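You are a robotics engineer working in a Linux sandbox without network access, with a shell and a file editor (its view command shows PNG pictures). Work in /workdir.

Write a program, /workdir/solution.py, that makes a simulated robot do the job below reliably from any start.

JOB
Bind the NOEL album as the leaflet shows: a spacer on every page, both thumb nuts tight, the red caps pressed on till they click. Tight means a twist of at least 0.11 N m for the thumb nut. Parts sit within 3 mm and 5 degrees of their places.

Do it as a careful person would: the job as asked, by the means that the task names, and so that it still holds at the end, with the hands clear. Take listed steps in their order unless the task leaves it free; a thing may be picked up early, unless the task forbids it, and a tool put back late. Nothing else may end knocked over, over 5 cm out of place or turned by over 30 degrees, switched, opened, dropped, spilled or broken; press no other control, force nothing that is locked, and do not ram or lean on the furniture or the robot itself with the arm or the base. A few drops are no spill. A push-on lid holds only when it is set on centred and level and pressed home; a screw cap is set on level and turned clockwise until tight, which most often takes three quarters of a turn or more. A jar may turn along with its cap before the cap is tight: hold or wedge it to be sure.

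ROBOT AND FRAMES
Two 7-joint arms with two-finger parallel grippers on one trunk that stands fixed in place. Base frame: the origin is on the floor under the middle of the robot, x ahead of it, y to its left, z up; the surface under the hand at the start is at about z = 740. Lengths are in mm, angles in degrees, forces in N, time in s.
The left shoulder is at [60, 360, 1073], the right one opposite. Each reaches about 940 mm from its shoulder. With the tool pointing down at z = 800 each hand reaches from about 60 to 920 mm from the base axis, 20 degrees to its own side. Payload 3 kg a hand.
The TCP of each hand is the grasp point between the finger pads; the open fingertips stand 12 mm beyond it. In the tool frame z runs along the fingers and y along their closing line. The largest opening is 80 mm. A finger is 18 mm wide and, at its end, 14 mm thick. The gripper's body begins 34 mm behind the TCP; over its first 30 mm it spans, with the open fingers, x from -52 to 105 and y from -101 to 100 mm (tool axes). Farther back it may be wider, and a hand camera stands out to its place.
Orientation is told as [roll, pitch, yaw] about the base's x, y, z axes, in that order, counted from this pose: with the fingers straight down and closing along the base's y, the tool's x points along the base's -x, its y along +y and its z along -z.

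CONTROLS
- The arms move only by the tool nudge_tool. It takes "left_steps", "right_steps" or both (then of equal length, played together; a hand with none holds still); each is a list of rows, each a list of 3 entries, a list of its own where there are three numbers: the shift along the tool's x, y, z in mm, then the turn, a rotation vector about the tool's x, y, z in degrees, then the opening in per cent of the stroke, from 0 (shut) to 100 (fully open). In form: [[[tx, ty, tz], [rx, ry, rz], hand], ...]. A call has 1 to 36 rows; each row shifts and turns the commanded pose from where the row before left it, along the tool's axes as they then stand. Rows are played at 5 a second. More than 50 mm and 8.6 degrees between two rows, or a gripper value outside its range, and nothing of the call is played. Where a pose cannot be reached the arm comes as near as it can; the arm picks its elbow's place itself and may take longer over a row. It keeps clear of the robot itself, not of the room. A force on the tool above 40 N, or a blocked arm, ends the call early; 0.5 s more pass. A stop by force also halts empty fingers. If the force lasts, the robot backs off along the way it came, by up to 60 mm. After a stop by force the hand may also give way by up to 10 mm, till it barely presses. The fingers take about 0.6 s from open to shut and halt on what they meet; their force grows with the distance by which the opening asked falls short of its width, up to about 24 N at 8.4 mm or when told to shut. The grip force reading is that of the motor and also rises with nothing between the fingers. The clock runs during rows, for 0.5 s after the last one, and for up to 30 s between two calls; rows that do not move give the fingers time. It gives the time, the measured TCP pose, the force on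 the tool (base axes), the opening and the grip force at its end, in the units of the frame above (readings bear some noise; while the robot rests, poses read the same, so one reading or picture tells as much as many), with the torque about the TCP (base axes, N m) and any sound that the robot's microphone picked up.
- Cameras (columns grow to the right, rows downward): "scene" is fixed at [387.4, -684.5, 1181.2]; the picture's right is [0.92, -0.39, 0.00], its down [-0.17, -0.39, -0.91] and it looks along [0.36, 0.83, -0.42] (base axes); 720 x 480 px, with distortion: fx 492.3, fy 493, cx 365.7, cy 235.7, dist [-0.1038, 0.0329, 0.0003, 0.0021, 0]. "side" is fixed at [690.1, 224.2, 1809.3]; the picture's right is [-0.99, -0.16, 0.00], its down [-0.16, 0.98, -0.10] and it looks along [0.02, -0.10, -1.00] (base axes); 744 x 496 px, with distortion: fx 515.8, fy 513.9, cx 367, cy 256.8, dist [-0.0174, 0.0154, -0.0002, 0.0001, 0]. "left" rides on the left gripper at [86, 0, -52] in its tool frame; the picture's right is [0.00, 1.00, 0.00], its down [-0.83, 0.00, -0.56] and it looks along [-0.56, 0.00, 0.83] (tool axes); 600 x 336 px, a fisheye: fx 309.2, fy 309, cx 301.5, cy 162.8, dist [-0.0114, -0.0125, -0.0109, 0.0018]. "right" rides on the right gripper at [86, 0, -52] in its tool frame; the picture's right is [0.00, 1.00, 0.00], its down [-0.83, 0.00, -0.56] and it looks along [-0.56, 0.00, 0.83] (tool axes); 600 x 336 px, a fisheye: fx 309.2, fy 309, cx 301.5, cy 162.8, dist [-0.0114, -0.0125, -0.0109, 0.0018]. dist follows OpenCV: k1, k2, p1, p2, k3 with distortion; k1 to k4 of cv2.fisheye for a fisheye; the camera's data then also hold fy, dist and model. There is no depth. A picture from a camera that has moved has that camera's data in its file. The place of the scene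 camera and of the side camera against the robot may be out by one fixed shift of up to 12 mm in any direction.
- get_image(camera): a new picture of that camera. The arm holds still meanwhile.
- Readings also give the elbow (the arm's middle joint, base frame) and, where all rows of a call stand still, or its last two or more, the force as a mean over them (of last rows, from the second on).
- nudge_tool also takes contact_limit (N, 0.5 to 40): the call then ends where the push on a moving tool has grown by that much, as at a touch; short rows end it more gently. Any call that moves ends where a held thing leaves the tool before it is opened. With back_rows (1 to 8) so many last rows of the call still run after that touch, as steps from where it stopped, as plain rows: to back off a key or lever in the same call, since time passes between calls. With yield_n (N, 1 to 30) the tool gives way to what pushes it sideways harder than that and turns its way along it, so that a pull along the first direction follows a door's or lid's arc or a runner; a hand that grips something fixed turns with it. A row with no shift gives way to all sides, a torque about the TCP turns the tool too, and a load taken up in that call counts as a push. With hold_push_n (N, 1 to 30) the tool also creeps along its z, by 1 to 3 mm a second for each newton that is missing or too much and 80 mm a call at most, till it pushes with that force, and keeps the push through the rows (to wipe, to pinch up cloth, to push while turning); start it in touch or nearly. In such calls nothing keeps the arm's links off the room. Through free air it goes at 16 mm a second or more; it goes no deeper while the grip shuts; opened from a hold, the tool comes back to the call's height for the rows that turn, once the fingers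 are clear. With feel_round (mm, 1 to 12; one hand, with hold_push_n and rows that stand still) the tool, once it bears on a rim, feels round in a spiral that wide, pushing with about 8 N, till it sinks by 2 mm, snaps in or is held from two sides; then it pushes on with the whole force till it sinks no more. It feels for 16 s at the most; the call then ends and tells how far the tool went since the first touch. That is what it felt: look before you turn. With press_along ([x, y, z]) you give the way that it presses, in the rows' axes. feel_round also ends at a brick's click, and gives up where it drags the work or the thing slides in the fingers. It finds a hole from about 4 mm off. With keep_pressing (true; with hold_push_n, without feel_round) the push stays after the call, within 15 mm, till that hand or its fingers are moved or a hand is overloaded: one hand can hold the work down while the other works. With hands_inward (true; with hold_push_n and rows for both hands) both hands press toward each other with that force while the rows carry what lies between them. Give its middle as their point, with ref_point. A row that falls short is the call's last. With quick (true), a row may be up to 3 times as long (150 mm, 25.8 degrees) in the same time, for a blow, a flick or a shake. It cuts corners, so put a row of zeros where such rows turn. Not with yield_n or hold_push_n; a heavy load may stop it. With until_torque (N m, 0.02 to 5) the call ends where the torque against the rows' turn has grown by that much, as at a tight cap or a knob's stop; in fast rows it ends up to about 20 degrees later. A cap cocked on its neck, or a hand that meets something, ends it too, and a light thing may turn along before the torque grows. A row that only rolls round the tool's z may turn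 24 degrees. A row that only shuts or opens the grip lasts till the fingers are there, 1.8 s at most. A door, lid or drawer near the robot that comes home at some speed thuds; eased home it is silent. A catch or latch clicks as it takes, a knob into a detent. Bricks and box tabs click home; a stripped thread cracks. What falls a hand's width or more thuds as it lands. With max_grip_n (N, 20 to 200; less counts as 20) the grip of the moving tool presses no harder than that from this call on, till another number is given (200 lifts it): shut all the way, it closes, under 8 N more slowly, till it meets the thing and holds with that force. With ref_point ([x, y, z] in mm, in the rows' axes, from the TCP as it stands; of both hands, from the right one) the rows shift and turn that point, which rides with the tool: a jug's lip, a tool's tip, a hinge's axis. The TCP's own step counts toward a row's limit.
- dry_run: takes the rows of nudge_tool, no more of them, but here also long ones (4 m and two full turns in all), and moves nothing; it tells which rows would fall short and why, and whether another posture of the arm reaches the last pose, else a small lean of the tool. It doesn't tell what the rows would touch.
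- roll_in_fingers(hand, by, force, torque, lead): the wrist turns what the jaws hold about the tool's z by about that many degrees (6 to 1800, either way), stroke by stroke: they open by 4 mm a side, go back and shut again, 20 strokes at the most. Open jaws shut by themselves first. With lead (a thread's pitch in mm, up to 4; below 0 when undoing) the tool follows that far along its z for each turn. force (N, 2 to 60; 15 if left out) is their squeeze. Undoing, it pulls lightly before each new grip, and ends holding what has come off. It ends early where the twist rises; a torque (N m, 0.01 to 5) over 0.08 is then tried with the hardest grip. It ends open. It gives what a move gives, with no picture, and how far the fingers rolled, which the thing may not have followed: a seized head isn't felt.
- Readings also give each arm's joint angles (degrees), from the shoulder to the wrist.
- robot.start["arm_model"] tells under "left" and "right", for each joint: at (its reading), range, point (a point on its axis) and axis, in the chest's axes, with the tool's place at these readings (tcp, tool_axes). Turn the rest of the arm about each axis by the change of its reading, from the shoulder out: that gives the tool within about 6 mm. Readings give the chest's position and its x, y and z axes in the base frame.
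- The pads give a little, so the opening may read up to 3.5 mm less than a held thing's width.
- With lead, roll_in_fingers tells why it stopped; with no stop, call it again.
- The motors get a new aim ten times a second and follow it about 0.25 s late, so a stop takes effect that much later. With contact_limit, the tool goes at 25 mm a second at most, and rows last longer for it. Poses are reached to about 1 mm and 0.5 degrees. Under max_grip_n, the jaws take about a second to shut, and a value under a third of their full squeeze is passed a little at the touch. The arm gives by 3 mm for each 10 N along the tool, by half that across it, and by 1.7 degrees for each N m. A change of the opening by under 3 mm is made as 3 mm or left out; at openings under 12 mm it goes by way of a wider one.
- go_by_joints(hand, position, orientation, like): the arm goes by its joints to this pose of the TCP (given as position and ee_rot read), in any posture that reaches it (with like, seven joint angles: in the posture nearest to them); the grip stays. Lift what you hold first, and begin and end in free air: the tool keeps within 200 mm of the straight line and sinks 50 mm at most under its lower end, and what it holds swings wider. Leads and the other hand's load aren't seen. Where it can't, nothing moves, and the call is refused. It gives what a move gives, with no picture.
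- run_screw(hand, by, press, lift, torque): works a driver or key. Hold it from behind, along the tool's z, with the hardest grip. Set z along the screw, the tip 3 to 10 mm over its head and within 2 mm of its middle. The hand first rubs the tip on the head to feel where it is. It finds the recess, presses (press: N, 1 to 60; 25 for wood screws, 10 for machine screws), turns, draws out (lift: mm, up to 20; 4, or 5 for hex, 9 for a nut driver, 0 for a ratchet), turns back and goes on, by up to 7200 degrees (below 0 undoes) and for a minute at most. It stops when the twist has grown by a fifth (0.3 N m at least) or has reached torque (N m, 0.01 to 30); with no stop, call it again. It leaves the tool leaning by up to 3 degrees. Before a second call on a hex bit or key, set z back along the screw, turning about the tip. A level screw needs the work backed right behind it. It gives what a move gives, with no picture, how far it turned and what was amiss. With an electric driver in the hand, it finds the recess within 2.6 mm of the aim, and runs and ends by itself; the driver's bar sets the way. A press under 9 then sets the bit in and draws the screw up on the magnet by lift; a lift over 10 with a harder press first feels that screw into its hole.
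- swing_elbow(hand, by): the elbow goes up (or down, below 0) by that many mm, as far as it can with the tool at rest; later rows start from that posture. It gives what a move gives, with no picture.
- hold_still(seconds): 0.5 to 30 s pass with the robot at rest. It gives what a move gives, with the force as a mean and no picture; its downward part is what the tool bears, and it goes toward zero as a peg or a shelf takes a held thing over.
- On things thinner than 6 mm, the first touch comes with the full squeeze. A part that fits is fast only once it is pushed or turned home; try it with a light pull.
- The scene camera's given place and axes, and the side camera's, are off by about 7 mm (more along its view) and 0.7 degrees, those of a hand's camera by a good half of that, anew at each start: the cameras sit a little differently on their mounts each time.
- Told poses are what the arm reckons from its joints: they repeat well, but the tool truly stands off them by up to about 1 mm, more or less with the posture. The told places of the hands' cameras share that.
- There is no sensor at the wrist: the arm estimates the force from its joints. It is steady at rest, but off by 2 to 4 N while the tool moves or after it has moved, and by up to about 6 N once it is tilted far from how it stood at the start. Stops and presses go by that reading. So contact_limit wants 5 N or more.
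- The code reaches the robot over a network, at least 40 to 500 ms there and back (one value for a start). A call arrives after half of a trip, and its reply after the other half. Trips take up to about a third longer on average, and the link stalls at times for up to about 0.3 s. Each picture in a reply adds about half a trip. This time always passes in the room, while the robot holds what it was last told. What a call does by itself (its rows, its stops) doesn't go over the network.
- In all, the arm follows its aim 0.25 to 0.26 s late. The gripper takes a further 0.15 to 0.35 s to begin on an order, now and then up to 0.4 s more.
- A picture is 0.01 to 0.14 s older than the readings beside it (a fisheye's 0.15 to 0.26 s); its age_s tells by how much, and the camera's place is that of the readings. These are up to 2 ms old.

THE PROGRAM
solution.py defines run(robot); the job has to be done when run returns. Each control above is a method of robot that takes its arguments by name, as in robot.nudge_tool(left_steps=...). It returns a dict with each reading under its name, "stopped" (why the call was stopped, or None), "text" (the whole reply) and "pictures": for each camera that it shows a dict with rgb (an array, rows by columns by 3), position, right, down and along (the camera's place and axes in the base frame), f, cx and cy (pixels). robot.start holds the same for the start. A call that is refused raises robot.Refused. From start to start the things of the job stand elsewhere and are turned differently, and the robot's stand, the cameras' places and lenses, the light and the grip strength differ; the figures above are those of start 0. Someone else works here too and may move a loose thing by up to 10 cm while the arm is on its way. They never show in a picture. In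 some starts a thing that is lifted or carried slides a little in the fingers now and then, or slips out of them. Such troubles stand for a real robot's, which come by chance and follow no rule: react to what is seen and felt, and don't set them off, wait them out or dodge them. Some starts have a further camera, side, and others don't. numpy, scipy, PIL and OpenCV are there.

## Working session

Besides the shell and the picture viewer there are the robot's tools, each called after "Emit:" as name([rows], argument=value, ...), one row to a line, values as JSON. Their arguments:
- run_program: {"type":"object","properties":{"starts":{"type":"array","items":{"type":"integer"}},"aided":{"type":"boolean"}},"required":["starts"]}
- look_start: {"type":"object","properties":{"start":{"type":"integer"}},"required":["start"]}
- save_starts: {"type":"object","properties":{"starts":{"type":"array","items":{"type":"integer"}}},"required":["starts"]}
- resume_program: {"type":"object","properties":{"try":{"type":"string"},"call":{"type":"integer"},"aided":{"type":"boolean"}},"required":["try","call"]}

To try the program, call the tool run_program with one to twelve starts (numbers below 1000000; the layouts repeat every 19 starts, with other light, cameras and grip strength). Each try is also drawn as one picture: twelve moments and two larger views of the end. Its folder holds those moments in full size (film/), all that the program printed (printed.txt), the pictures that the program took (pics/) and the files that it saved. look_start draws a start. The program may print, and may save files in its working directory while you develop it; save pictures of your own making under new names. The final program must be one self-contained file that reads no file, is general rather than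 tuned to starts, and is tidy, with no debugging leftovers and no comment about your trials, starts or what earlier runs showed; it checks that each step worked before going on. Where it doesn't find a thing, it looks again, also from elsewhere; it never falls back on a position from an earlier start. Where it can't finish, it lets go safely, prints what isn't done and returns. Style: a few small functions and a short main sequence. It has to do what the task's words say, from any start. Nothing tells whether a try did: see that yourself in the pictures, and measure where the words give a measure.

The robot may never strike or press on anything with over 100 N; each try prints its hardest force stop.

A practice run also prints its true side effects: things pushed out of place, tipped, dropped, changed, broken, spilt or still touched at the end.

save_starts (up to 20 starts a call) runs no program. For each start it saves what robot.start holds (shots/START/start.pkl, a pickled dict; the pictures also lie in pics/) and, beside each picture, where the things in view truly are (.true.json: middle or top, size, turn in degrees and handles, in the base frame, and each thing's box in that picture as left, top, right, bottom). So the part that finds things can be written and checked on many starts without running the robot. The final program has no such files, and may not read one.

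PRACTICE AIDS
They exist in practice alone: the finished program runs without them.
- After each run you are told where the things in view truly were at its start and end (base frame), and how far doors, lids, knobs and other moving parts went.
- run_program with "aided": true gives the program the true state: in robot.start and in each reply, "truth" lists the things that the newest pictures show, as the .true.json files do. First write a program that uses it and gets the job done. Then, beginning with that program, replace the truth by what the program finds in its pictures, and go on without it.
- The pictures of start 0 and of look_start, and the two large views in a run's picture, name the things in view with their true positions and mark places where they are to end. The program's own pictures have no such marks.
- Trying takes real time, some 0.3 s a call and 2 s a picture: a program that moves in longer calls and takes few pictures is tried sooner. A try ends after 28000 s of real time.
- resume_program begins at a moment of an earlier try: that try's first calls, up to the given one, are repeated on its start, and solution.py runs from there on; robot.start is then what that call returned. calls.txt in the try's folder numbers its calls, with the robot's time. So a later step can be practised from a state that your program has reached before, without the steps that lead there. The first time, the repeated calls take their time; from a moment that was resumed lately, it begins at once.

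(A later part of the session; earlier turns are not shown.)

```bash
cd /workdir && wc -l src/*.py && cat build.sh && cat src/f_job.py
```

```text
   295 src/a_geom.py
   252 src/b_vision.py
    36 src/base0.py
   236 src/c_hand.py
   183 src/d_bench.py
    87 src/d_measure.py
    11 src/e1.py
    43 src/e2.py
    23 src/e3.py
     8 src/e4.py
    75 src/e5.py
    29 src/e6.py
   216 src/e_plan.py
   525 src/f_job.py
    24 src/x1.py
    83 src/x2.py
    15 src/x3.py
     7 src/x4.py
    11 src/x5.py
     1 src/x6.py
     4 src/x7.py
    10 src/x8.py
     1 src/y_states.py
   131 src/z_dev.py
  2306 total
#!/bin/bash
# build.sh [dev|final] [extra files]
cd /workdir; m=$1; shift
if [ "$m" = final ]; then cat src/[a-h]_*.py > solution.py; else cat src/[a-h]_*.py src/z_dev.py "$@" > solution.py; fi
python3 -c "exec(compile(open('solution.py').read(),'solution.py','exec'))" && wc -l solution.py


# ------------------------------------------------------------------ the job

class Job:
    def __init__(self, robot):
        self.robot = robot
        self.hands = [Hand(robot, "left"), Hand(robot, "right")]
        self.hand = self.binder = self.bench = self.load = self.held = None
        self.level = 0.0

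    @property
    def girth(self):
        """How wide the load is between the fingers."""
        return span(self.load, inv(self.held))

    def use(self, hand):
        """Let one hand work, with the other out of its way."""
        for other in self.hands:
            if other is not hand:
                other.park()
        self.hand, hand.parked = hand, False
        return hand

    def go(self, goal):
        """Travel to a tool pose, just high enough to clear everything on the way."""
        hand, points = self.hand, underside(0, 80)
        if isinstance(self.load, Flat):
            points = np.vstack([points, carry(self.held, outline(self.load.ends, self.load.half, 0.1, -self.load.thick)[:, :3])])
        ground, need = self.bench.ground([self.load], 9), BOARD_TOP + 24 + FINGER
        for pose in hand.path(hand.pose, goal, 12):
            there = carry(pose, points)
            need = max(need, pose[2, 3] + (ground(there) - there[:, 2]).max() + 10)
        hand.travel(goal, need)

    def touch(self, tool, above):
        """Lower the shut fingers from above toward a pose until they meet something. Gives how far over the pose that is."""
        self.hand.opening = 0
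        self.go(shift(z=above) @ tool)
        self.hand.feel(shift(z=-5) @ tool, 5, pace=2)
        return (self.hand.pose - tool)[2, 3]

    def look_from(self, pose, opening):
        """Take a picture from a tool pose, or from as much higher as the open fingers need."""
        self.hand.opening = opening
        self.go(shift(z=max(0, 4 - gap(self.bench.ground(), pose, opening - SPARE))) @ pose)
        return self.hand.look()

    # ---- finding things

    def overview(self, hand, along, across=-20):
        """A picture of the board from above."""
        spot = carry(self.bench.board.pose, [along, across, 255])
        self.use(hand).travel(frame(spot, 180) @ spin(y=25) @ DOWN, 900)
        return hand.look()

    def survey(self):
        """Calibrate both cameras and find all parts."""
        bench = self.bench = Bench(find_board([hand.look() for hand in self.hands]))
        views = []
        for hand in self.hands[::-1]:
            yaw = calibrate(self.use(hand), bench.board.pose @ shift(-150 * hand.side, -35))
            bench.board.pose = frame(bench.board.pose[:3, 3], yaw)
            views += [self.overview(hand, -along * hand.side) for along in (340, 110)]
        doubt = (9, 9, 0.2, 0.05, 0.05, 0.3)
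        rough, _ = fit(views[1], edges_of(bench.board), frame(find_board(views)[:3, 3], yaw), (21, 21, 0, 0, 0, 0), doubt)
        bench.move_board(refine(views, edges_of(bench.board), rough, doubt)[0])
        bench.find_flats(views, bench.flats, [yaw % 180])
        bench.note_rests()
        for part in bench.flats:
            self.locate(part)
        self.find_posts()
        for knob in bench.knobs:
            self.find_knob(knob, views, 0.6, [])

    def follow_board(self):
        """The board is loose: see where it has slid to."""
        board = self.bench.board
        view = self.overview(self.hand, -300 * self.hand.side)
        pose, agreed = fit(view, edges_of(board), board.pose, (15, 15, 0, 0, 0, 2), (9, 9, 0.2, 0.05, 0.05, 1))
        if agreed > 0.5:
            self.bench.move_board(pose)

    def nearest(self, point):
        """The hands, the one that reaches a point more easily first."""
        return sorted(self.hands, key=lambda hand: -hand.slack(shift(*point) @ DOWN))

    def close_up(self, part, point):
        """A picture from close by of a point where a part may be."""
        hand = self.use(self.nearest(point)[0])
        return self.look_from(vantage(hand, self.bench.ground([part]), point, 56, hand.heading(point) - 20 * hand.side), 60)

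    def find_knob(self, knob, views, least, barren):
        """Look closely where pictures from above suggest a nut or cap. Places without it are noted as barren."""
        for likelihood, point in self.bench.knob_spots(views, knob)[:8]:
            if knob.pose is None and likelihood > least and all(norm(point - other) > 10 for other in barren):
                knob.pose = measure_knob(self.close_up(knob, point), knob, frame(point), self.bench)
                barren.append(point)

    def find_flat(self, part, views):
        """Look closely where pictures from above show a flat part."""
        self.bench.find_flats(views, [part])
        if part.pose is not None and part is not self.bench.back:
            above = min(views, key=lambda view: norm(view.eye(part.pose @ shift(part.middle))))
            part.pose = measure_flat(self.close_up(part, part.centre), part, part.pose, self.bench, [above])

    def locate(self, part, near=None):
        """Search for a part whose place is not known: first near a point, then all over."""
        bench, barren = self.bench, []
        rounds = [(0.56, (300, 80, -80, -300), -20), (0.48, (400, 220, 20, -160, -340), -90), (0.3, (360, 130, -130, -340), 30)]
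        if near is not None:
            along = np.clip(carry(inv(bench.board.pose), near)[0], -380, 380)
            rounds.insert(0, (0.6, (along - 35, along + 35), -40))
        for least, alongs, across in rounds:
            if part.pose is not None:
                return
            views = []
            for along in alongs:
                side = np.sign(carry(bench.board.pose, [along, 0, 0])[1] + 120 * self.hand.side)
                views.append(self.overview(self.hands[int(side < 0)], along, across))
            if isinstance(part, Flat):
                self.find_flat(part, views)
            else:
                self.find_knob(part, views, least, barren)
        if part.pose is None:
            raise Trouble(f"the {part.name} was not found")

    def find_posts(self):
        """Measure the back cover from close by; the hand that reaches its posts best will bind."""
        back = self.bench.back
        ends = [back.pose, back.pose @ shift(2 * back.middle) @ spin(z=180)]
        for end in sorted(ends, key=lambda pose: -pose[:3, 0] @ self.bench.board.pose[:3, 0]):
            goal = end @ shift(50, 0, 65) @ DOWN
            self.binder = self.use(max(self.hands, key=lambda hand: hand.slack(goal)))
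            self.binder.travel(self.binder.leaning(goal), 840)
            view = self.binder.look()
            pose, agreed = fit(view, edges_of(back), end, (15, 6, 0, 0, 0, 1.5), (5, 5, 2, 0.3, 0.3, 2))
            if min(agreed, refine([view], lambda eye: post_edges(eye, 2), pose, [0.3] * 6)[1]) > 0.4:
                back.pose = levelled(pose)
                return
        raise Trouble("the posts were not found")

    def inspect(self, part, grip):
        """Look at a loose part from just above a grip. Tells whether it lies about as was thought."""
        hand, before, ground = self.hand, part.pose, self.bench.ground([part])
        if isinstance(part, Knob) and part.tilt == 90:
            view = self.look_from(vantage(hand, ground, part.centre, 38, yaw_of(before @ spin(y=-90))), 45)
        else:
            view = self.look_from(hand.leaning(shift(z=30) @ before @ grip), span(part, grip) + SPARE if isinstance(part, Flat) else 45)
        part.pose = (measure_flat if isinstance(part, Flat) else measure_knob)(view, part, before, self.bench)
        if part.pose is None:
            self.locate(part, before[:3, 3])
            return False
        if part is self.bench.cover:
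            part.pattern = tints(view, part, part.pose)
        change = six_of(inv(before) @ part.pose)
        return norm(change[:3]) < 7 and norm(change[3:]) < 8 and serves(hand, ground, part, part.pose, grip, 1)

    # ---- moving things

    def pick(self, part, grip):
        hand, bench, goal, width = self.hand, self.bench, part.pose @ grip, span(part, grip)
        hand.opening = width + SPARE
        if norm(six_of(inv(hand.pose) @ goal)[3:]) > 20:
            self.go(shift(z=30) @ goal)
        hand.move(shift(z=15) @ goal, pace=15, rest=1)
        bare = isinstance(part, Flat) and gap(lambda points: BOARD_TOP, goal, width) < 2.2
        touched = hand.feel(shift(z=-3) @ goal, 5, pace=2) if bare else hand.feel(goal)
        if not touched:
            hand.settle([0, 0, 0], goal[:3, 3], 0.25 if isinstance(part, Flat) and carry(grip, [0, 0, FINGER])[2] > -3 else 0.7)
        if hand.pose[2, 3] > goal[2, 3] + 1.5:
            bench.note_bump(hand.pose, hand.width)
            raise Trouble(f"the fingers met something beside the {part.name}")
        if touched:
            hand.lift(0.5)
        hand.grip(0)
        if not hand.holds(width):
            raise Trouble(f"the fingers missed the {part.name}")
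        self.load, self.held, part.fallen, bench.bumps = part, inv(hand.pose) @ part.pose, False, []
        if isinstance(part, Knob):
            self.check_load(hand.look())
        if hand.feel(shift(z=22) @ hand.pose, 15, pace=5):
            if hand.holds(width):
                self.release()
            raise Trouble(f"the {part.name} did not come up with the fingers")
        if isinstance(part, Flat):
            self.check_load(hand.look())

    def check_load(self, view, play=3):
        """Measure how the part sits in the fingers."""
        hand, part = self.hand, self.load
        if not hand.holds(self.girth):
            raise Trouble(f"the {part.name} is not in the fingers")
        pose, agreed = measure_held(view, part, self.held, play)
        if agreed < 0.4:
            raise Trouble(f"the {part.name} sits badly in the fingers")
        self.held = inv(hand.pose) @ pose

    def release(self, rise=30):
        self.hand.grip(self.girth + SPARE - 2)
        self.load = None
        self.hand.lift(rise)

    def put(self, pose, stand):
        """Set the load down in a pose, from which it comes to stand in another."""
        hand = self.hand
        self.go(hand.leaning(shift(z=14) @ pose @ inv(self.held)))
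        with contextlib.suppress(Trouble):
            self.check_load(hand.look())
        hand.feel(shift(z=0.4) @ hand.leaning(pose @ inv(self.held)), 6)
        self.load.pose = stand
        self.release()

    def relay(self, part, finals):
        """Bring a part to a better place, if there is a way to. It stays if it is not where it was thought."""
        plan = relay_plan(self.bench, self.nearest(part.centre), self.binder, part, finals)
        if plan:
            hand, grip, release, stand = plan
            self.use(hand)
            if self.inspect(part, grip):
                self.pick(part, grip)
                self.put(release, stand)
        return plan is not None

    def drag(self, part):
        """Slide a flat part that cannot be gripped where it lies into the open, if there is a way to."""
        plan = drag_plan(self.bench, self.nearest(part.centre), part) if isinstance(part, Flat) else None
        if plan:
            hand, tool, way = plan
            self.use(hand)
            self.touch(tool, 12)
            hand.play(hand.path(hand.pose, shift(*way) @ hand.pose, 1.5 if tilt_of(part.pose) > 8 else 3), hold_push_n=7)
            hand.lift(25)
            part.pose, part.fallen = None, True
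            self.follow_board()
            self.locate(part, tool[:3, 3] + way)
        return plan is not None

    def make_room(self, part):
        """Move the nut or cap that is most in the way of a part, or else the part itself."""
        bench = self.bench
        busy = bench.busy([])
        knobs = [knob for knob in bench.known(bench.flats + bench.rests + bench.bound)
                 if busy(knob.centre) or norm(knob.centre - part.centre) < 45]
        knobs.sort(key=lambda knob: norm(knob.centre - part.centre))
        if bench.bumps:
            bench.bumps = []
        elif not (any(self.relay(knob, []) for knob in knobs) or self.drag(part)):
            part.pose = None
            raise Trouble(f"there is no way to take the {part.name}")

    def fetch(self, part, seat):
        """Get a part into the binding hand, held so that it can go to its seat."""
        finals = final_grips(self.binder, part, seat)
        for _ in range(10):
            self.locate(part)
            if isinstance(part, Flat) and part.middle == 0 and part.pose[:3, 0] @ seat[:3, 0] < 0:
                part.pose = part.pose @ spin(z=180)
            grip = first_serving(self.binder, self.bench.ground([part]), part, part.pose, finals)
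            if grip is not None:
                self.use(self.binder)
                if self.inspect(part, grip):
                    return self.pick(part, grip)
            elif not self.relay(part, finals):
                self.make_room(part)
        raise Trouble(f"the {part.name} could not be fetched")

    # ---- mishaps

    def let_go(self):
        """Put back what the hand still holds and get it clear. Gives the part that it has lost, if any."""
        hand, part = self.hand, self.load
        if part and hand.holds(self.girth):
            hand.grip(0)
        if part and hand.holds(self.girth):
            return self.put(part.pose, part.pose)
        if part:
            self.load, part.pose, part.fallen = None, None, True
        hand.grip(max(hand.opening, hand.width + 10))
        hand.feel(shift(z=30) @ hand.pose, 15, pace=5)
        return part

    def recover(self):
        spot = self.hand.pose[:3, 3]
        lost = self.let_go()
        self.follow_board()
        if lost:
            self.locate(lost, spot)

    def attempt(self, action, *args):
        """Carry out a step, again if it goes wrong. Tells whether it was done."""
        for tries in range(10):
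            try:
                if tries:
                    self.recover()
                action(*args)
                return True
            except (Trouble, self.robot.Refused) as trouble:
                print("Mishap:", trouble)
        return False

    def stand_clear(self):
        with contextlib.suppress(Trouble, self.robot.Refused):
            self.let_go()
            self.hand.park()

    # ---- binding

    def aim(self, pose, lowest):
        """The tool pose that holds the load in a pose, leant enough to go on down to the lowest one."""
        tool = self.hand.leaning(lowest @ inv(self.held), lowest[:3, 3])
        return self.hand.leaning(shift(*pose[:3, 3] - lowest[:3, 3]) @ tool, pose[:3, 3])

    def follow_album(self, view, base):
        """The album has play in its jig: see where the posts or the front cover now are."""
        bench = self.bench
        view = view.without((part.pose, part.extent) for part in bench.bound if part in [bench.label, *bench.knobs])
        if self.load:
            view.hide(self.hand.pose @ self.held, *self.load.extent)
        for reach in (5, 14):
            if base is bench.cover:
                pose, agreed = trace(view, base, base.pose, reach + 1)
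            else:
                posts = functools.partial(post_edges, bottom=self.level + 1)
                pose, agreed = fit(view, posts, base.pose, (reach, reach, 0, 0, 0, 0), (4, 4, 0.7, 0.05, 0.05, 0.4))
            if agreed > 0.35:
                return bench.move_album(levelled(pose) @ inv(base.pose))
        raise Trouble("the album is not where it was")

    def hover(self, base, seat, over, aside):
        """Sight the load and the pins from aside, then hold it just over them. The poses are in the base's frame."""
        hand = self.hand
        self.go(self.aim(base.pose @ shift(*aside) @ over, base.pose @ seat))
        view = hand.look()
        self.check_load(view)
        self.follow_album(view, base)
        goal = self.aim(base.pose @ shift(z=2.5) @ over, base.pose @ seat)
        hand.move(goal, pace=12, rest=2)
        hand.settle(self.held[:3, 3], (goal @ self.held)[:3, 3])

    def thread(self, part, base, seat, tips, aside):
        """Lower a flat part over two pins of the base. The seat and the pins' tips are in the base's frame."""
        hand, over = self.hand, shift(z=tips + part.thick - seat[2, 3]) @ seat
        for nudge in ((0, 0), (0, 0), (0.9, 0), (-0.9, 0), (0, 0.9), (0, -0.9)):
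            self.hover(base, seat, shift(*nudge) @ over, aside)
            hand.feel(shift(z=-6.5) @ hand.pose, 6, pace=2)
            self.check_load(hand.look(), play=0)
            if (inv(base.pose @ over) @ hand.pose @ self.held)[2, 3] < -2.2:
                break
            hand.lift(10)
        else:
            raise Trouble(f"the {part.name} did not go onto its pins")
        self.lower(part, base.pose @ shift(*nudge) @ seat)
        if base is self.bench.back:  # drawn taut on both posts, it cannot turn along with the first nut
            hand.move(shift(*1.4 * PLAY * base.pose[:3, 0]) @ hand.pose, rest=2)
        self.release(35)
        self.check_seat(part)

    def lower(self, part, seat):
        """Slide the flat part in the fingers down its pins, from a little aside if it catches."""
        hand, goal = self.hand, self.aim(seat, seat)
        goal = shift(z=max(0.6, 1.0 - gap(self.bench.ground([part], 0.5), goal, self.girth))) @ goal
        for aside in ((0, 0), (0.8, 0), (-0.8, 0), (0, 0.8), (0, -0.8)):
            if hand.pose[2, 3] < goal[2, 3] + 1.5:
                break
            if any(aside):
                hand.move(shift(*(goal - hand.pose)[:2, 3] + aside, 2) @ hand.pose)
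            hand.feel(shift(*aside) @ goal, 10, pace=5, rest=0)
        part.pose = seat

    def check_seat(self, part):
        """See that a flat part has come down into its seat, or else press it down and feel. Then it is part of the album."""
        hand, bench = self.hand, self.bench
        pose, agreed = measure_seated(hand.look(), part)
        if agreed < 0.35 or pose[2, 3] > part.pose[2, 3] + 3:
            height = self.touch(fingertips(hand, bench.ground(), part.pose[:3, 3]), POST + 8 - self.level)
            hand.lift(40)
            if not -0.6 * part.thick < height < 2.5:
                part.pose, part.fallen = pose, True
                raise Trouble(f"the {part.name} does not lie in its seat")
        elif part is bench.cover:
            part.pose = levelled(pose)
        bench.bound.append(part)

    def stack(self, part):
        """Put a page, a spacer or the front cover on the posts."""
        back, seat = self.bench.back, shift(z=self.level + part.thick)
        self.fetch(part, back.pose @ seat)
        self.thread(part, back, seat, POST, (24, 0, 6))
        self.level += part.thick

    def label(self):
        """Put the label on the front cover's brads."""
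        label, cover = self.bench.label, self.bench.cover
        seat = shift(np.mean(BRADS), 0, label.thick)
        self.fetch(label, cover.pose @ seat)
        self.thread(label, cover, seat, BRAD, (30, 0, 25))

    def set_on(self, knob, seat, tip):
        """Bring the nut or cap in the fingers down until it touches its pin. The seat is in the front cover's frame."""
        hand, held = self.hand, self.held
        away = -22 * (seat @ inv(held))[:2, 0]
        self.hover(self.bench.cover, seat, shift(z=tip - seat[2, 3]) @ seat, (*away, 12))
        self.check_load(hand.look())
        if (self.held - held)[0, 3] > 0.9:  # to the camera, sliding down looks like a shift along the tool's x
            raise Trouble(f"the {knob.name} slid in the fingers")
        hand.feel(shift(z=-8) @ hand.pose, 5, pace=1.5)
        if (inv(self.bench.cover.pose) @ hand.pose @ self.held)[2, 3] > tip + 1.5:
            raise Trouble(f"the {knob.name} did not go onto its pin")

    def leave(self, knob):
        """Let go of a nut or cap that is now part of the album."""
        knob.pose, self.load = levelled(self.hand.pose @ self.held), None
        self.bench.bound.append(knob)
        self.hand.grip(knob.width + SPARE - 2)

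    def unbind(self, knob):
        self.bench.bound.remove(knob)
        knob.fallen, knob.fast = True, False
        raise Trouble(f"the {knob.name} is not on its pin")

    def gauge(self, knob, spot, views=()):
        """Measure a nut or cap on the pin at a spot of the front cover. Gives how high it stands over its seat."""
        bench, hand = self.bench, self.use(self.binder)
        if norm((hand.pose - knob.pose)[:3, 3]) > 50:
            hand.opening = 30
            self.go(hand.leaning(bench.cover.pose @ frame(spot) @ shift(z=45) @ DOWN))
        for _ in range(2):
            views = [*views, hand.look()]
            self.follow_album(views[-1], bench.cover)
            seat = bench.cover.pose @ frame(spot)
            pose = measure_pinned(views, knob, seat)
            if pose is not None or knob.fast:
                knob.pose = knob.pose if pose is None else pose
                return knob.pose[2, 3] - seat[2, 3]
            hand.lift(20)
        self.unbind(knob)

    def start_nut(self, nut, spot):
        """Set a thumb nut on the post at a spot of the front cover and give it its first turn."""
        hand, cover = self.binder, self.bench.cover
        axis = screwing_axis(hand, cover.pose @ frame(spot))
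        self.fetch(nut, axis)
        angle, start = longest_stroke(hand, axis, inv(self.held))
        seat = inv(cover.pose) @ start
        self.set_on(nut, seat, STUD)
        hand.screw(cover.pose @ seat, angle)
        self.leave(nut)

    def regrip(self, nut, spot):
        """Take a nut that is on its post anew. Gives its height, its axis and the angle that the hand can turn."""
        hand, cover = self.binder, self.bench.cover
        axis = screwing_axis(hand, cover.pose @ frame(spot))
        grips = [knob_grip(4 - pitch / 7, pitch) for pitch in (0, -4, -8, -12, -16)]
        angle, start, grip = max(((*longest_stroke(hand, axis, grip), grip) for grip in grips), key=lambda plan: plan[0])
        behind = hand.look()
        hand.move(shift(*(nut.pose - start)[:3, 3]) @ start @ grip, pace=10, rest=2)
        height = self.gauge(nut, spot, [behind])
        start = shift(*(nut.pose - start)[:3, 3] - [0, 0, min(height, 0)]) @ start
        hand.settle([0, 0, 0], (start @ grip)[:3, 3])
        hand.grip(0)
        if not hand.holds(nut.width):
            self.unbind(nut)
        nut.fast |= height < 3.6
        return height, start, angle

    def screw(self, nut, spot):
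        """Screw a thumb nut down until two more turns hardly lower it, and the hand feels a twist well over the one asked."""
        hand, turned, heights = self.binder, 0, {}
        if nut not in self.bench.bound:
            self.start_nut(nut, spot)
        else:
            self.gauge(nut, spot)
        while turned < 5500:
            heights[turned], axis, angle = self.regrip(nut, spot)
            earlier = [height for then, height in heights.items() if then <= turned - 700]
            down = heights[turned] < 1.6 and earlier and earlier[-1] < heights[turned] + 0.7
            stalled = hand.screw(axis, angle, **({"until_torque": 0.16} if down else {}))
            hand.grip(nut.width + SPARE - 2)
            if down and stalled:
                hand.lift(30)
                return self.follow_board()
            turned += max(angle, 60)
        raise Trouble("the thumb nut does not get tight")

    def press(self, cap, spot):
        """Press a cap onto the brad at a spot of the front cover until it clicks."""
        hand, cover = self.binder, self.bench.cover
        seats = [frame(spot, yaw) for yaw in range(0, 360, 10)]
        if cap not in self.bench.bound:
            self.fetch(cap, cover.pose @ frame(spot))
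            seat = easiest_seat(hand, self.bench.ground([cap]), cap.width, [cover.pose @ seat for seat in seats], inv(self.held))
            self.set_on(cap, inv(cover.pose) @ seat, BRAD)
            cap.fast = hand.push(28)
            if not cap.fast and (inv(cover.pose) @ hand.pose @ self.held)[2, 3] > BRAD - 0.3:
                raise Trouble("the cap did not go onto its brad")
            self.leave(cap)
            hand.lift(20)
        for taps in range(4):
            if self.gauge(cap, spot) < (1.8 if cap.fast else 0.9) and (cap.fast or taps > 1):
                return
            self.tap(cap)
        raise Trouble("the cap does not click home")

    def tap(self, cap):
        """Press on the top of a cap with the fingers shut."""
        hand = self.use(self.binder)
        self.touch(fingertips(hand, self.bench.ground(), carry(cap.pose, [0, 0, cap.height])), 5)
        cap.fast |= hand.push(30)
        hand.lift(12)
        hand.grip(30)


def run(robot):
    job = Job(robot)
    surveyed, bench = job.attempt(job.survey), job.bench
    spacers = sorted(bench.spacers, key=lambda spacer: -job.binder.side * spacer.centre[1]) if surveyed else bench.spacers
    steps = [(part, job.stack, part) for part in [*itertools.chain(*zip(bench.pages, spacers)), bench.cover]]
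    steps += [(nut, job.screw, nut, (-PLAY, y, 0)) for nut, y in zip(bench.nuts, (-PITCH, PITCH))]
    steps += [(bench.label, job.label)]
    steps += [(cap, job.press, cap, (x, 0, bench.label.thick)) for cap, x in zip(bench.caps, BRADS)]
    while surveyed and steps and job.attempt(*steps[0][1:]):
        steps.pop(0)
    job.stand_clear()
    print("Not done: " + ", ".join(part.name for part, *_ in steps) if steps else "The album is bound.")
```

```bash
cd /workdir && cat src/a_geom.py src/b_vision.py
```

```text
"""Bind the NOEL album. Lengths are in mm, angles in degrees, poses are 4x4 matrices."""
import contextlib
import copy
import functools
import itertools
from dataclasses import dataclass, replace

import cv2
import numpy as np
from scipy import ndimage, optimize
from scipy.spatial.transform import Rotation

inv, norm = np.linalg.inv, np.linalg.norm


class Trouble(Exception):
    """A step did not go as planned."""


# ------------------------------------------------------------------ poses

def shift(x=0.0, y=0.0, z=0.0):
    pose = np.eye(4)
    pose[:3, 3] = x, y, z
    return pose


def spin(x=0.0, y=0.0, z=0.0):
    pose = np.eye(4)
    pose[:3, :3] = Rotation.from_rotvec([x, y, z], degrees=True).as_matrix()
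    return pose


def step(six):
    return shift(*six[:3]) @ spin(*six[3:])


def six_of(pose):
    return np.r_[pose[:3, 3], Rotation.from_matrix(pose[:3, :3]).as_rotvec(degrees=True)]


def frame(point, yaw=0.0):
    return shift(*point) @ spin(z=yaw)


def carry(pose, points):
    return np.asarray(points, float) @ pose[:3, :3].T + pose[:3, 3]


def about(point, turn):
    """The motion that applies a turn about a fixed point."""
    return shift(*point) @ turn @ shift(*-np.asarray(point))


def lean_and_yaw(pose):
    """Split an orientation into spin(*lean) @ spin(z=yaw), with a level lean vector."""
    axis = np.cross([0, 0, 1], pose[:3, 2])
    lean = axis / (norm(axis) + 1e-12) * tilt_of(pose)
    level = spin(*-lean) @ pose
    return lean, np.degrees(np.arctan2(level[1, 0], level[0, 0]))


def tilt_of(pose):
    return np.degrees(np.arccos(np.clip(pose[2, 2], -1, 1)))


def yaw_of(pose):
    return np.degrees(np.arctan2(pose[1, 0], pose[0, 0]))


def levelled(pose):
    return frame(pose[:3, 3], yaw_of(pose))


def wrap(angle):
    return (angle + 180) % 360 - 180


DOWN = spin(y=180)  # turns a frame with z up into a tool frame that points down


# ------------------------------------------------------------------ the kit

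BOARD_TOP, TABLE_TOP = 746.0, 740.0  # each hand shifts its heights so that these hold
BOARD_SIZE, GRID = (840, 300), 25.4
REST = 7.0            # height of the rests on which the flat parts are laid out
PITCH = 21.0          # half the distance between two holes, posts or brads
POST, BRAD = 35.5, 7.0  # their heights
STUD, LEAD = 6.0, 0.8   # how far the posts stand out of the front cover; the lead of their thread
PLAY = 1.0            # how far a hole can lie off its post
BRADS = (32.0, 74.0)  # how far the brads stand from the front cover's holes
PEGS = ((355, -117), (305, -117), (330, -74), (280, -74))  # on the board, from its middle
BLUE, WHITE, DARK = (81, 94, 101), (240, 238, 228), (25, 28, 30)


@dataclass(eq=False)
class Flat:
    """A flat part. Its origin is on its top face between the holes; x runs to the free end."""
    name: str
    ends: tuple
    half: float
    thick: float
    colour: tuple
    corner: float = 4.0
    holes: tuple = ((0, -PITCH), (0, PITCH))
    photo: tuple = None
    raised: tuple = ()
    pattern: np.ndarray = None
    pose: np.ndarray = None
    fallen: bool = False

    @property
    def middle(self):
        return sum(self.ends) / 2

    @property
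    def centre(self):
        return carry(self.pose, [self.middle, 0, 0])

    @property
    def extent(self):
        return self.ends, (-self.half, self.half), (-self.thick, 0)

    def boxes(self):
        """Boxes that cover the part, each as x from, x to, y from, y to and top."""
        return [(*self.ends, -self.half, self.half, 0), *self.raised]


@dataclass(eq=False)
class Knob:
    """A nut or a cap. Its origin is at its mouth; z runs to the closed end."""
    name: str
    radius: float
    height: float
    hues: tuple  # from and to of log(red / green), and of log(red / blue)
    pose: np.ndarray = None
    fallen: bool = False
    fast: bool = False  # it has caught its thread or clicked

    @property
    def centre(self):
        return carry(self.pose, [0, 0, self.height / 2])

    @property
    def width(self):
        return 2 * self.radius

    @property
    def extent(self):
        return (-self.radius, self.radius), (-self.radius, self.radius), (0, self.height)

    @property
    def tilt(self):
        """0 if it stands upright, 90 if it lies, 180 if it stands on its head."""
        return 90 * round(tilt_of(self.pose) / 90)

    def discord(self, colours):
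        """How far the colours of some pixels are from its own."""
        logs = np.log(colours + 10)
        hues = np.percentile(logs[:, :1] - logs[:, 1:], 65, axis=0)
        return norm(hues - np.clip(hues, *np.transpose(self.hues)))

    def posed(self, point, yaw, tilt, clear=0.0):
        """Its pose over a point of the floor, with the closed end tilted toward yaw."""
        rise = self.height / 2 * abs(np.cos(np.radians(tilt))) + self.radius * np.sin(np.radians(tilt))
        return frame(point, yaw) @ shift(z=rise + clear) @ spin(y=tilt) @ shift(z=-self.height / 2)


def page(letter, length, colour):
    photo = (18, length - 46)
    return Flat(f"page {letter}", (-12, length - 12), 30, 3, colour, photo=photo, raised=[(*photo, -22, 22, 3)])


def make_kit():
    jig = [(4, 34, -41, 41, 1), (174, 204, -41, 41, 1), (-23, 231, -13, 13, 1)]
    posts = [(-3, 3, y - 3, y + 3, POST) for y in (-PITCH, PITCH)]
    back = Flat("back cover", (-12, 220), 30, 2.5, (175, 70, 75), corner=0.1, holes=(), raised=jig + posts)
    pages = [page("L", 228, (65, 135, 80)), page("E", 196, (215, 135, 135)),
             page("O", 164, (115, 165, 210)), page("N", 132, (215, 175, 80))]
    spacers = [Flat("spacer", (-12, 12), 30, 3.5, (220, 190, 140)) for _ in pages]
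    cover = Flat("front cover", (-12, 88), 30, 3, (220, 212, 208), raised=[(x - 3, x + 3, -3, 3, BRAD) for x in BRADS])
    label = Flat("label", (-29, 29), 14, 2, (215, 185, 100), corner=9,
                 holes=((-PITCH, 0), (PITCH, 0)))
    return back, pages, spacers, cover, label


def ring(centre, radius, z, count):
    """Points and tangents of a level circle."""
    a = (np.arange(count) + 0.5) * 2 * np.pi / count
    return np.c_[centre[0] + radius * np.cos(a), centre[1] + radius * np.sin(a), np.full(count, z),
                 -np.sin(a), np.cos(a), np.zeros(count)]


def line(a, b, spacing=2.0):
    a, b = np.array(a, float), np.array(b, float)
    count = max(1, int(norm(b - a) / spacing))
    points = a + np.outer((np.arange(count) + 0.5) / count, b - a)
    return np.c_[points, np.tile((b - a) / norm(b - a), (count, 1))]


def outline(ends, half, corner, z):
    """Points and tangents of a rounded rectangle, anticlockwise."""
    (x0, x1), y, r = ends, half, corner
    pieces = [line((x0 + r, -y, z), (x1 - r, -y, z)), line((x1, r - y, z), (x1, y - r, z)),
              line((x1 - r, y, z), (x0 + r, y, z)), line((x0, y - r, z), (x0, r - y, z))]
    count = int(r * 0.8)
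    if count:
        for k, centre in enumerate([(x1 - r, y - r), (x0 + r, y - r), (x0 + r, r - y), (x1 - r, r - y)]):
            pieces.append(ring(centre, r, z, 4 * count)[k * count:(k + 1) * count])
    return np.vstack(pieces)


def facing(edges, eye):
    """Those edge points of an anticlockwise outline whose wall the eye sees."""
    outward = np.c_[edges[:, 4], -edges[:, 3]]
    return edges[(outward * (eye[:2] - edges[:, :2])).sum(1) > 0]


def flanks(centre, radius, z0, z1, eye, spacing=1.0):
    """The two lines along which an upright cylinder stands out against its background."""
    to_eye = eye[:2] - centre
    a = np.arctan2(to_eye[1], to_eye[0])
    b = np.arccos(min(1.0, radius / norm(to_eye)))
    feet = [centre + radius * np.array([np.cos(c), np.sin(c)]) for c in (a - b, a + b)]
    return np.vstack([line((*foot, z0), (*foot, z1), spacing) for foot in feet])


def flat_edges(part, eye):
    """The edges of a flat part as seen from eye (in its frame), as rows of point and tangent."""
    pieces = [outline(part.ends, part.half, part.corner, 0),
              facing(outline(part.ends, part.half, part.corner, -part.thick), eye)]
    pieces += [ring(hole, 2.9, 0, 24) for hole in part.holes]
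    if part.photo:
        pieces += [outline(part.photo, 22, 0.1, 3), facing(outline(part.photo, 22, 0.1, 0), eye)]
    if part.name == "label":
        pieces += [outline((-13.5, 13.5), 10.5, 1.5, 0)]
    if part.name == "back cover":
        pieces += [post_edges(eye, 2)]
    if part.name == "front cover":
        pieces += [piece for x in BRADS for piece in (flanks(np.array([x, 0]), 2.2, 0.5, BRAD - 1, eye), ring((x, 0), 1.6, BRAD, 12))]
    return np.vstack(pieces)


def post_edges(eye, bottom):
    pieces = []
    for post in np.array([[0, -PITCH], [0, PITCH]]):
        tip = ring(post, 1.6, POST, 12)
        pieces += [flanks(post, 2.5, bottom, POST - 1.5, eye), facing(tip, 2 * np.r_[post, 0] - eye)]
    return np.vstack(pieces)


def knob_edges(knob, eye):
    r, h, axis, bevel = knob.radius, knob.height, np.zeros(2), 0.14 * knob.radius
    pieces = [flanks(axis, r, 1, h - bevel, eye), facing(ring(axis, r, h - bevel, 40), eye)]
    if eye[2] > h:
        pieces += [ring(axis, r - bevel, h, 48)]
    if eye[2] < 0:
        pieces += [ring(axis, r - 0.3, 0, 48), ring(axis, 2.7, 0, 16)]
    else:
        pieces += [facing(ring(axis, r, 0.3, 24), eye)]
    return np.vstack(pieces)


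def edges_of(part):
    return lambda eye: (knob_edges if isinstance(part, Knob) else flat_edges)(part, eye)


def sketch(part, res, rim):
    """A rough picture of a flat part on the board, from above; rows run along its x."""
    fine = 4
    size = np.ceil(np.array([part.ends[1] - part.ends[0] + 2 * rim, 2 * (part.half + rim)]) / res).astype(int)
    x, y = [(np.arange(n * fine) - (n * fine - 1) / 2) * res / fine for n in size]
    x, y = np.meshgrid(x + part.middle, y, indexing="ij")

    def box(x0, x1, y0, y1):
        return (x > x0) & (x < x1) & (y > y0) & (y < y1)

    picture = np.full(x.shape + (3,), BLUE, np.float32)
    picture[box(*part.ends, -part.half, part.half)] = part.colour
    if part.photo:
        x0, x1 = part.photo
        picture[box(x0, x1, -22, 22)] = WHITE
        picture[box(x0 + 1.5, x1 - 1.5, -20.5, 20.5)] = 150, 120, 70
        picture[box(x0 + 1.5, x1 - 1.5, -20.5, -9)] = 85, 70, 60
        picture[box(x1 + 5, x1 + 30, -20, 20)] = (np.array(part.colour) + WHITE) / 2
    if part.name == "label":
        picture[box(-13.5, 13.5, -10.5, 10.5)] = WHITE
        picture[np.hypot(x, y) < 7.5] = 220, 150, 150
    if part.name == "back cover":
        x, y = np.abs(x - part.middle), np.abs(y)
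        picture[box(71, 101, 30.5, 40.5) | box(116.5, 126.5, -1, 13.5)] = 225, 180, 115
    for hole in part.holes:
        picture[np.hypot(x - hole[0], y - hole[1]) < 3] = DARK
    return cv2.resize(picture, tuple(size[::-1]), interpolation=cv2.INTER_AREA)


# ------------------------------------------------------------------ seeing

class View:
    """A picture of a hand camera, with the poses of that camera and of its tool."""

    def __init__(self, picture, camera, tool, width):
        self.lens = picture
        self.rgb = picture["rgb"].astype(np.float32)
        self.camera, self.tool, self.gradients = camera, tool, {}
        rows, columns = self.rgb.shape[:2]
        self.clear = np.zeros((rows, columns), np.uint8)
        cv2.circle(self.clear, (columns // 2, rows // 2), int(1.02 * picture["f"]), 1, -1)
        self.clear[:2] = self.clear[-2:] = self.clear[:, :2] = self.clear[:, -2:] = 0
        for side in (-1, 1):
            for xs, ys, zs in (((-10, 10), (-0.5, 15.5), (-9, 13)), ((-13, 13), (7, 29), (-45, -8))):
                self.hide(tool, xs, side * np.add(ys, width / 2), zs)

    def hide(self, pose, xs, ys, zs):
        """Leave out what a box covers."""
        points = list(itertools.product(np.linspace(*xs, 8), np.linspace(*ys, 4), zs))
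        cv2.fillConvexPoly(self.clear, cv2.convexHull(self.project(carry(pose, points)).astype(np.int32)), 0)

    def without(self, boxes):
        """A copy that leaves out what some boxes cover, each given as a pose and its extent."""
        view = copy.copy(self)
        view.clear = self.clear.copy()
        for pose, extent in boxes:
            view.hide(pose, *extent)
        return view

    def bend(self, angle):
        return angle * (1 + sum(k * angle ** (2 * i + 2) for i, k in enumerate(self.lens["dist"])))

    def project(self, points, camera=None):
        q = carry(inv(self.camera if camera is None else camera), points)
        r = np.hypot(q[..., 0], q[..., 1]) + 1e-9
        scale = self.bend(np.minimum(np.arctan2(r, q[..., 2]), 1.3)) / r
        return np.stack([self.lens["f"] * scale * q[..., 0] + self.lens["cx"],
                         self.lens["fy"] * scale * q[..., 1] + self.lens["cy"]], -1)

    def onto(self, pixels, height):
        """The points at a height that these pixels show."""
        xy = (np.asarray(pixels, float) - [self.lens["cx"], self.lens["cy"]]) / [self.lens["f"], self.lens["fy"]]
        bent = angle = norm(xy, axis=-1, keepdims=True) + 1e-9
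        for _ in range(6):
            angle = angle * bent / self.bend(angle)
        rays = np.concatenate([xy / bent * np.sin(angle), np.cos(angle)], -1) @ self.camera[:3, :3].T
        return self.camera[:3, 3] + rays * (height - self.camera[2, 3]) / rays[..., 2:]

    def sample(self, image, pixels, how=cv2.INTER_LINEAR):
        pixels = pixels.astype(np.float32)
        return cv2.remap(image, pixels[..., 0], pixels[..., 1], how)

    def sees(self, pixels):
        return self.sample(self.clear, np.atleast_3d(pixels.T).T, cv2.INTER_NEAREST).reshape(pixels.shape[:-1]) > 0

    def plan(self, pose, half, res):
        """The picture laid onto the xy plane of pose: image, where it is valid, and its points."""
        x, y = np.meshgrid(*[np.arange(-int(h / res), int(h / res) + 1) * res for h in half], indexing="ij")
        points = carry(pose, np.stack([x, y, 0 * x], -1))
        pixels = self.project(points)
        spread = res * self.lens["f"] / abs(self.camera[2, 3] - pose[2, 3])
        rgb = cv2.GaussianBlur(self.rgb, (0, 0), 0.35 * spread) if spread > 1.5 else self.rgb
        return self.sample(rgb, pixels), self.sees(pixels), points

    def eye(self, pose):
        return carry(inv(pose), self.camera[:3, 3])

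    def contrast(self, blur):
        """Colour gradients along columns and rows, relative to the brightness nearby."""
        if blur not in self.gradients:
            smooth = cv2.GaussianBlur(self.rgb, (0, 0), blur)
            level = cv2.GaussianBlur(self.rgb.mean(2), (0, 0), 5)[..., None] + 25
            self.gradients[blur] = [np.gradient(smooth, axis=axis) / level for axis in (1, 0)]
        return self.gradients[blur]


def edge_pixels(view, edges, pose):
    """Where edge points lie in the picture, and their normals there."""
    pixels = view.project(carry(pose, edges[:, :3]))
    along = view.project(carry(pose, edges[:, :3] + 0.1 * edges[:, 3:])) - pixels
    along /= norm(along, axis=1, keepdims=True) + 1e-9
    return pixels, along[:, ::-1] * [1, -1]


def edge_strength(view, contrast, pixels, normals):
    """The colour step across the normals, less a part of the step along them."""
    gu, gv = (view.sample(g, pixels) for g in contrast)
    nu, nv = normals[..., :1], normals[..., 1:]
    return np.maximum(norm(gu * nu + gv * nv, axis=-1) - 0.7 * norm(gu * nv - gv * nu, axis=-1), 0)


def search(view, model, pose, reach, count=5):
    """Of the poses within reach (six bounds, in the part's axes), those most backed by edges."""
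    edges = model(view.eye(pose))
    pixels, normals = edge_pixels(view, edges, pose)
    near = view.sees(pixels)
    if near.sum() < 12:
        return [pose]
    keep = np.flatnonzero(near)[::1 + near.sum() // 260]
    points, normals, contrast = edges[keep, :3], normals[keep], view.contrast(1.5)
    grain = 3.0 * norm(view.eye(pose)) / view.lens["f"]
    strides = [grain] * 3 + [np.degrees(grain / np.percentile(norm(points, axis=1), 70))] * 3
    axes = [np.linspace(-r, r, 2 * int(np.ceil(r / s)) + 1) for r, s in zip(reach, strides)]
    shifts, scores = np.array(list(itertools.product(*axes[:3]))), []
    for turn in itertools.product(*axes[3:]):
        pixels = view.project(carry(pose, carry(spin(*turn), points) + shifts[:, None]))
        strength = edge_strength(view, contrast, pixels, normals) * view.sees(pixels)
        scores.append((strength / (strength + 0.03)).mean(1))
    scores = np.array(scores).T.reshape([len(axis) for axis in axes])
    tops = np.argwhere(scores == ndimage.maximum_filter(scores, 3))
    tops = tops[np.argsort(-scores[tuple(tops.T)])[:count]]
    return [pose @ step([axis[i] for axis, i in zip(axes, top)]) for top in tops]


def refine(views, model, pose, doubt):
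    """Pull a pose onto the edges nearby. Gives it with the share of the edges that agree."""
    start, offsets = pose, np.arange(-7, 7.1, 0.25)
    contrasts = [view.contrast(0.9) for view in views]
    prior = np.diag(1 / np.square(doubt))
    for blur in (2.5, 1.8, 1.2, 0.8, 0.6):
        slopes, peaks = [], []
        for view, contrast in zip(views, contrasts):
            edges = model(view.eye(pose))
            edges = edges[view.sees(view.project(carry(pose, edges[:, :3])))]
            if len(edges) < 12:
                return start, 0.0
            pixels, normals = edge_pixels(view, edges, pose)
            moved = [view.project(carry(pose @ step(d), edges[:, :3])) - pixels for d in 0.01 * np.eye(6)]
            slopes.append(np.stack([(m * normals).sum(1) for m in moved], 1) / 0.01)
            s = edge_strength(view, contrast, pixels[:, None] + offsets[:, None] * normals[:, None], normals[:, None])
            s = ndimage.gaussian_filter1d(s, 1.5, axis=1)
            peaks.append((s == ndimage.maximum_filter1d(s, 7, axis=1)) * s ** 2 / (s ** 2 + 0.025 ** 2))
        slopes, peaks, change = np.vstack(slopes), np.vstack(peaks), np.zeros(6)
        for _ in range(8):
            pull = peaks * np.exp(-0.5 * ((offsets - (slopes @ change)[:, None]) / blur) ** 2)
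            total = pull.sum(1)
            weight, target = total / (total + 0.25), pull @ offsets / (total + 1e-9)
            change = np.linalg.solve(slopes.T @ (weight[:, None] * slopes) / 4 + prior,
                                     slopes.T @ (weight * target) / 4 - prior @ six_of(inv(start) @ pose))
        pose = pose @ step(change)
    agree = peaks * np.exp(-0.5 * (offsets - (slopes @ change)[:, None]) ** 2)
    return pose, float(agree.max(1).mean())


def fit(view, model, pose, reach, doubt):
    return max((refine([view], model, guess, doubt) for guess in search(view, model, pose, reach)),
               key=lambda result: result[1])


def blueness(image):
    return np.log((image[..., 2] + 8) / (image[..., 0] + 8))


def colour_gains(view, pose):
    """The gains that take a camera's colour cast off the board, which fills most of the plan round pose."""
    image, valid, _ = view.plan(pose, (110, 110), 2)
    colours = image[valid][np.argsort(blueness(image[valid]))]
    gains = BLUE / np.median(colours[len(colours) * 3 // 5:len(colours) * 4 // 5], 0)
    return gains / gains.mean()


def crossings(view, pose):
    """Points near pose where two lines of the board's grid cross; pose gives their direction."""
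    res = 0.5
    image, valid, points = view.plan(pose, (110, 110), res)
    grey = np.log(image.sum(2) + 10)
    across = -ndimage.gaussian_filter(grey, (1.6, 8), order=(2, 0))
    along = -ndimage.gaussian_filter(grey, (8, 1.6), order=(0, 2))
    bare = ndimage.minimum_filter(valid & (blueness(cv2.blur(image, (5, 5))) > 0.05), 25, mode="constant")
    both = np.minimum(across, along)
    found = []
    for i, j in np.argwhere((both == ndimage.maximum_filter(both, 31)) & (both > 0.003) & bare):
        peak = [(a - c) / (2 * (a - 2 * b + c) - 1e-9) for a, b, c in (across[i - 1:i + 2, j], along[i, j - 1:j + 2])]
        if max(np.abs(peak)) < 1.5:
            found.append(points[i, j] + pose[:3, :2] @ peak * res)
    return np.array(found).reshape(-1, 3)


def features(image, part):
    """What a flat part is told by. One that fell may lie in shadow or on the album, so hues count more."""
    if not part.fallen:
        return image
    logs = np.log(image + 10)
    own = np.exp(-(norm(np.diff(logs - np.log(np.add(part.colour, 10))), axis=2) / 0.1) ** 2)
    return np.dstack([logs - 0.8 * logs.mean(2, keepdims=True), own * (part.name == "spacer")]).astype(np.float32)


def match(view, part, centre, yaws, count):
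    """Rough poses of a flat part near centre, best first, with their likeness to its sketch."""
    res = 2.0 if part.photo or not part.holes else 1.5
    template = features(cv2.GaussianBlur(sketch(part, res, 7 if part.holes else 14), (0, 0), 0.7), part)
    image, valid, points = view.plan(frame(centre), (290, 290), res)
    image[~valid] = np.median(image[valid], 0) if valid.any() else 0
    image = features(image, part)
    size, middle = image.shape[0], (np.array(template.shape[:2]) - 1) / 2
    found = []
    for yaw in yaws:
        turn = cv2.getRotationMatrix2D(((size - 1) / 2,) * 2, -yaw, 1)
        turned = cv2.warpAffine(image, turn, (size, size), borderMode=cv2.BORDER_REPLICATE)
        for flip in (0, 180):
            likeness = cv2.matchTemplate(turned, template[::-1, ::-1].copy() if flip else template, cv2.TM_CCOEFF_NORMED)
            for _ in range(count + 1):
                _, best, _, (j, i) = cv2.minMaxLoc(likeness)
                cv2.circle(likeness, (j, i), int(20 / res), -1, -1)
                x, y = (np.array([i, j]) + middle - (size - 1) / 2) * res
                found.append((best, frame(centre, yaw) @ shift(x, y) @ spin(z=flip)))
    kept = []
    for likeness, pose in sorted(found, key=lambda f: -f[0]):
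        if all(norm(pose[:2, 3] - other[:2, 3]) > 22 for _, other in kept):
            kept.append((likeness, pose))
        if len(kept) == count:
            break
    return [(likeness, pose @ shift(-part.middle)) for likeness, pose in kept]


def tints(view, part, pose, rim=0.0):
    """The fine changes of colour on a flat part's face and a rim round it, at 0.5 mm a cell."""
    half = np.ptp(part.ends) / 2 - 2 + rim, part.half - 2 + rim
    image, valid, _ = view.plan(pose @ shift(part.middle), half, 0.5)
    valid = ndimage.binary_erosion(valid, iterations=3, border_value=1)[..., None].astype(np.float32)
    tint = np.diff(np.log(image + 10), axis=2) * valid
    fine, broad = (ndimage.gaussian_filter(tint, (s, s, 0)) / (ndimage.gaussian_filter(valid, (s, s, 0)) + 1e-6) for s in (1.2, 6))
    return np.tanh((fine - broad) / 0.06) * valid


def trace(view, part, pose, reach, depth=0.0):
    """The pose within reach at which a flat part's pattern best matches the picture, and how well."""
    middle = shift(part.middle)
    stages = [(reach, [spin(z=turn) for turn in np.arange(-reach, reach + 1, 2) / 2]),
              (2 + depth, [shift(z=z) for z in np.arange(-depth, depth + 0.1, 0.25)]),
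              (2, [spin(z=turn) for turn in np.linspace(-0.6, 0.6, 5)])]
    for rim, changes in stages:
        poses = [pose @ middle @ change @ inv(middle) for change in changes]
        scores = np.array([cv2.matchTemplate(tints(view, part, p, rim), part.pattern, cv2.TM_CCOEFF_NORMED) for p in poses])
        best = scores.max((1, 2)).argmax()
        peak = np.maximum(scores[best] - 0.9 * scores.max(), 0) + 1e-12
        pose = poses[best] @ shift(*np.array(ndimage.center_of_mass(peak)) / 2 - rim)
    return pose, scores.max()


def roundness(image):
    """How much of a circle of edges, as wide as a nut or cap, lies round each cell of a plan at 1 mm a cell."""
    gx, gy = np.gradient(cv2.GaussianBlur(np.log(image + 15), (0, 0), 0.9), axis=(0, 1))
    arcs = []
    for x, y in ring((0, 0), 1, 0, 24)[:12, :2].tolist():
        strength = np.maximum(norm(gx * x + gy * y, axis=2) - norm(gy * x - gx * y, axis=2), 0)
        strength /= strength + 0.015
        arcs += [np.max([np.roll(strength, (round(r * x), round(r * y)), (0, 1)) for r in radii], 0)
                 for radii in ((6.5, 7.5, 8.5), (-6.5, -7.5, -8.5))]
    return cv2.GaussianBlur(np.mean(arcs, 0), (0, 0), 0.8)
```

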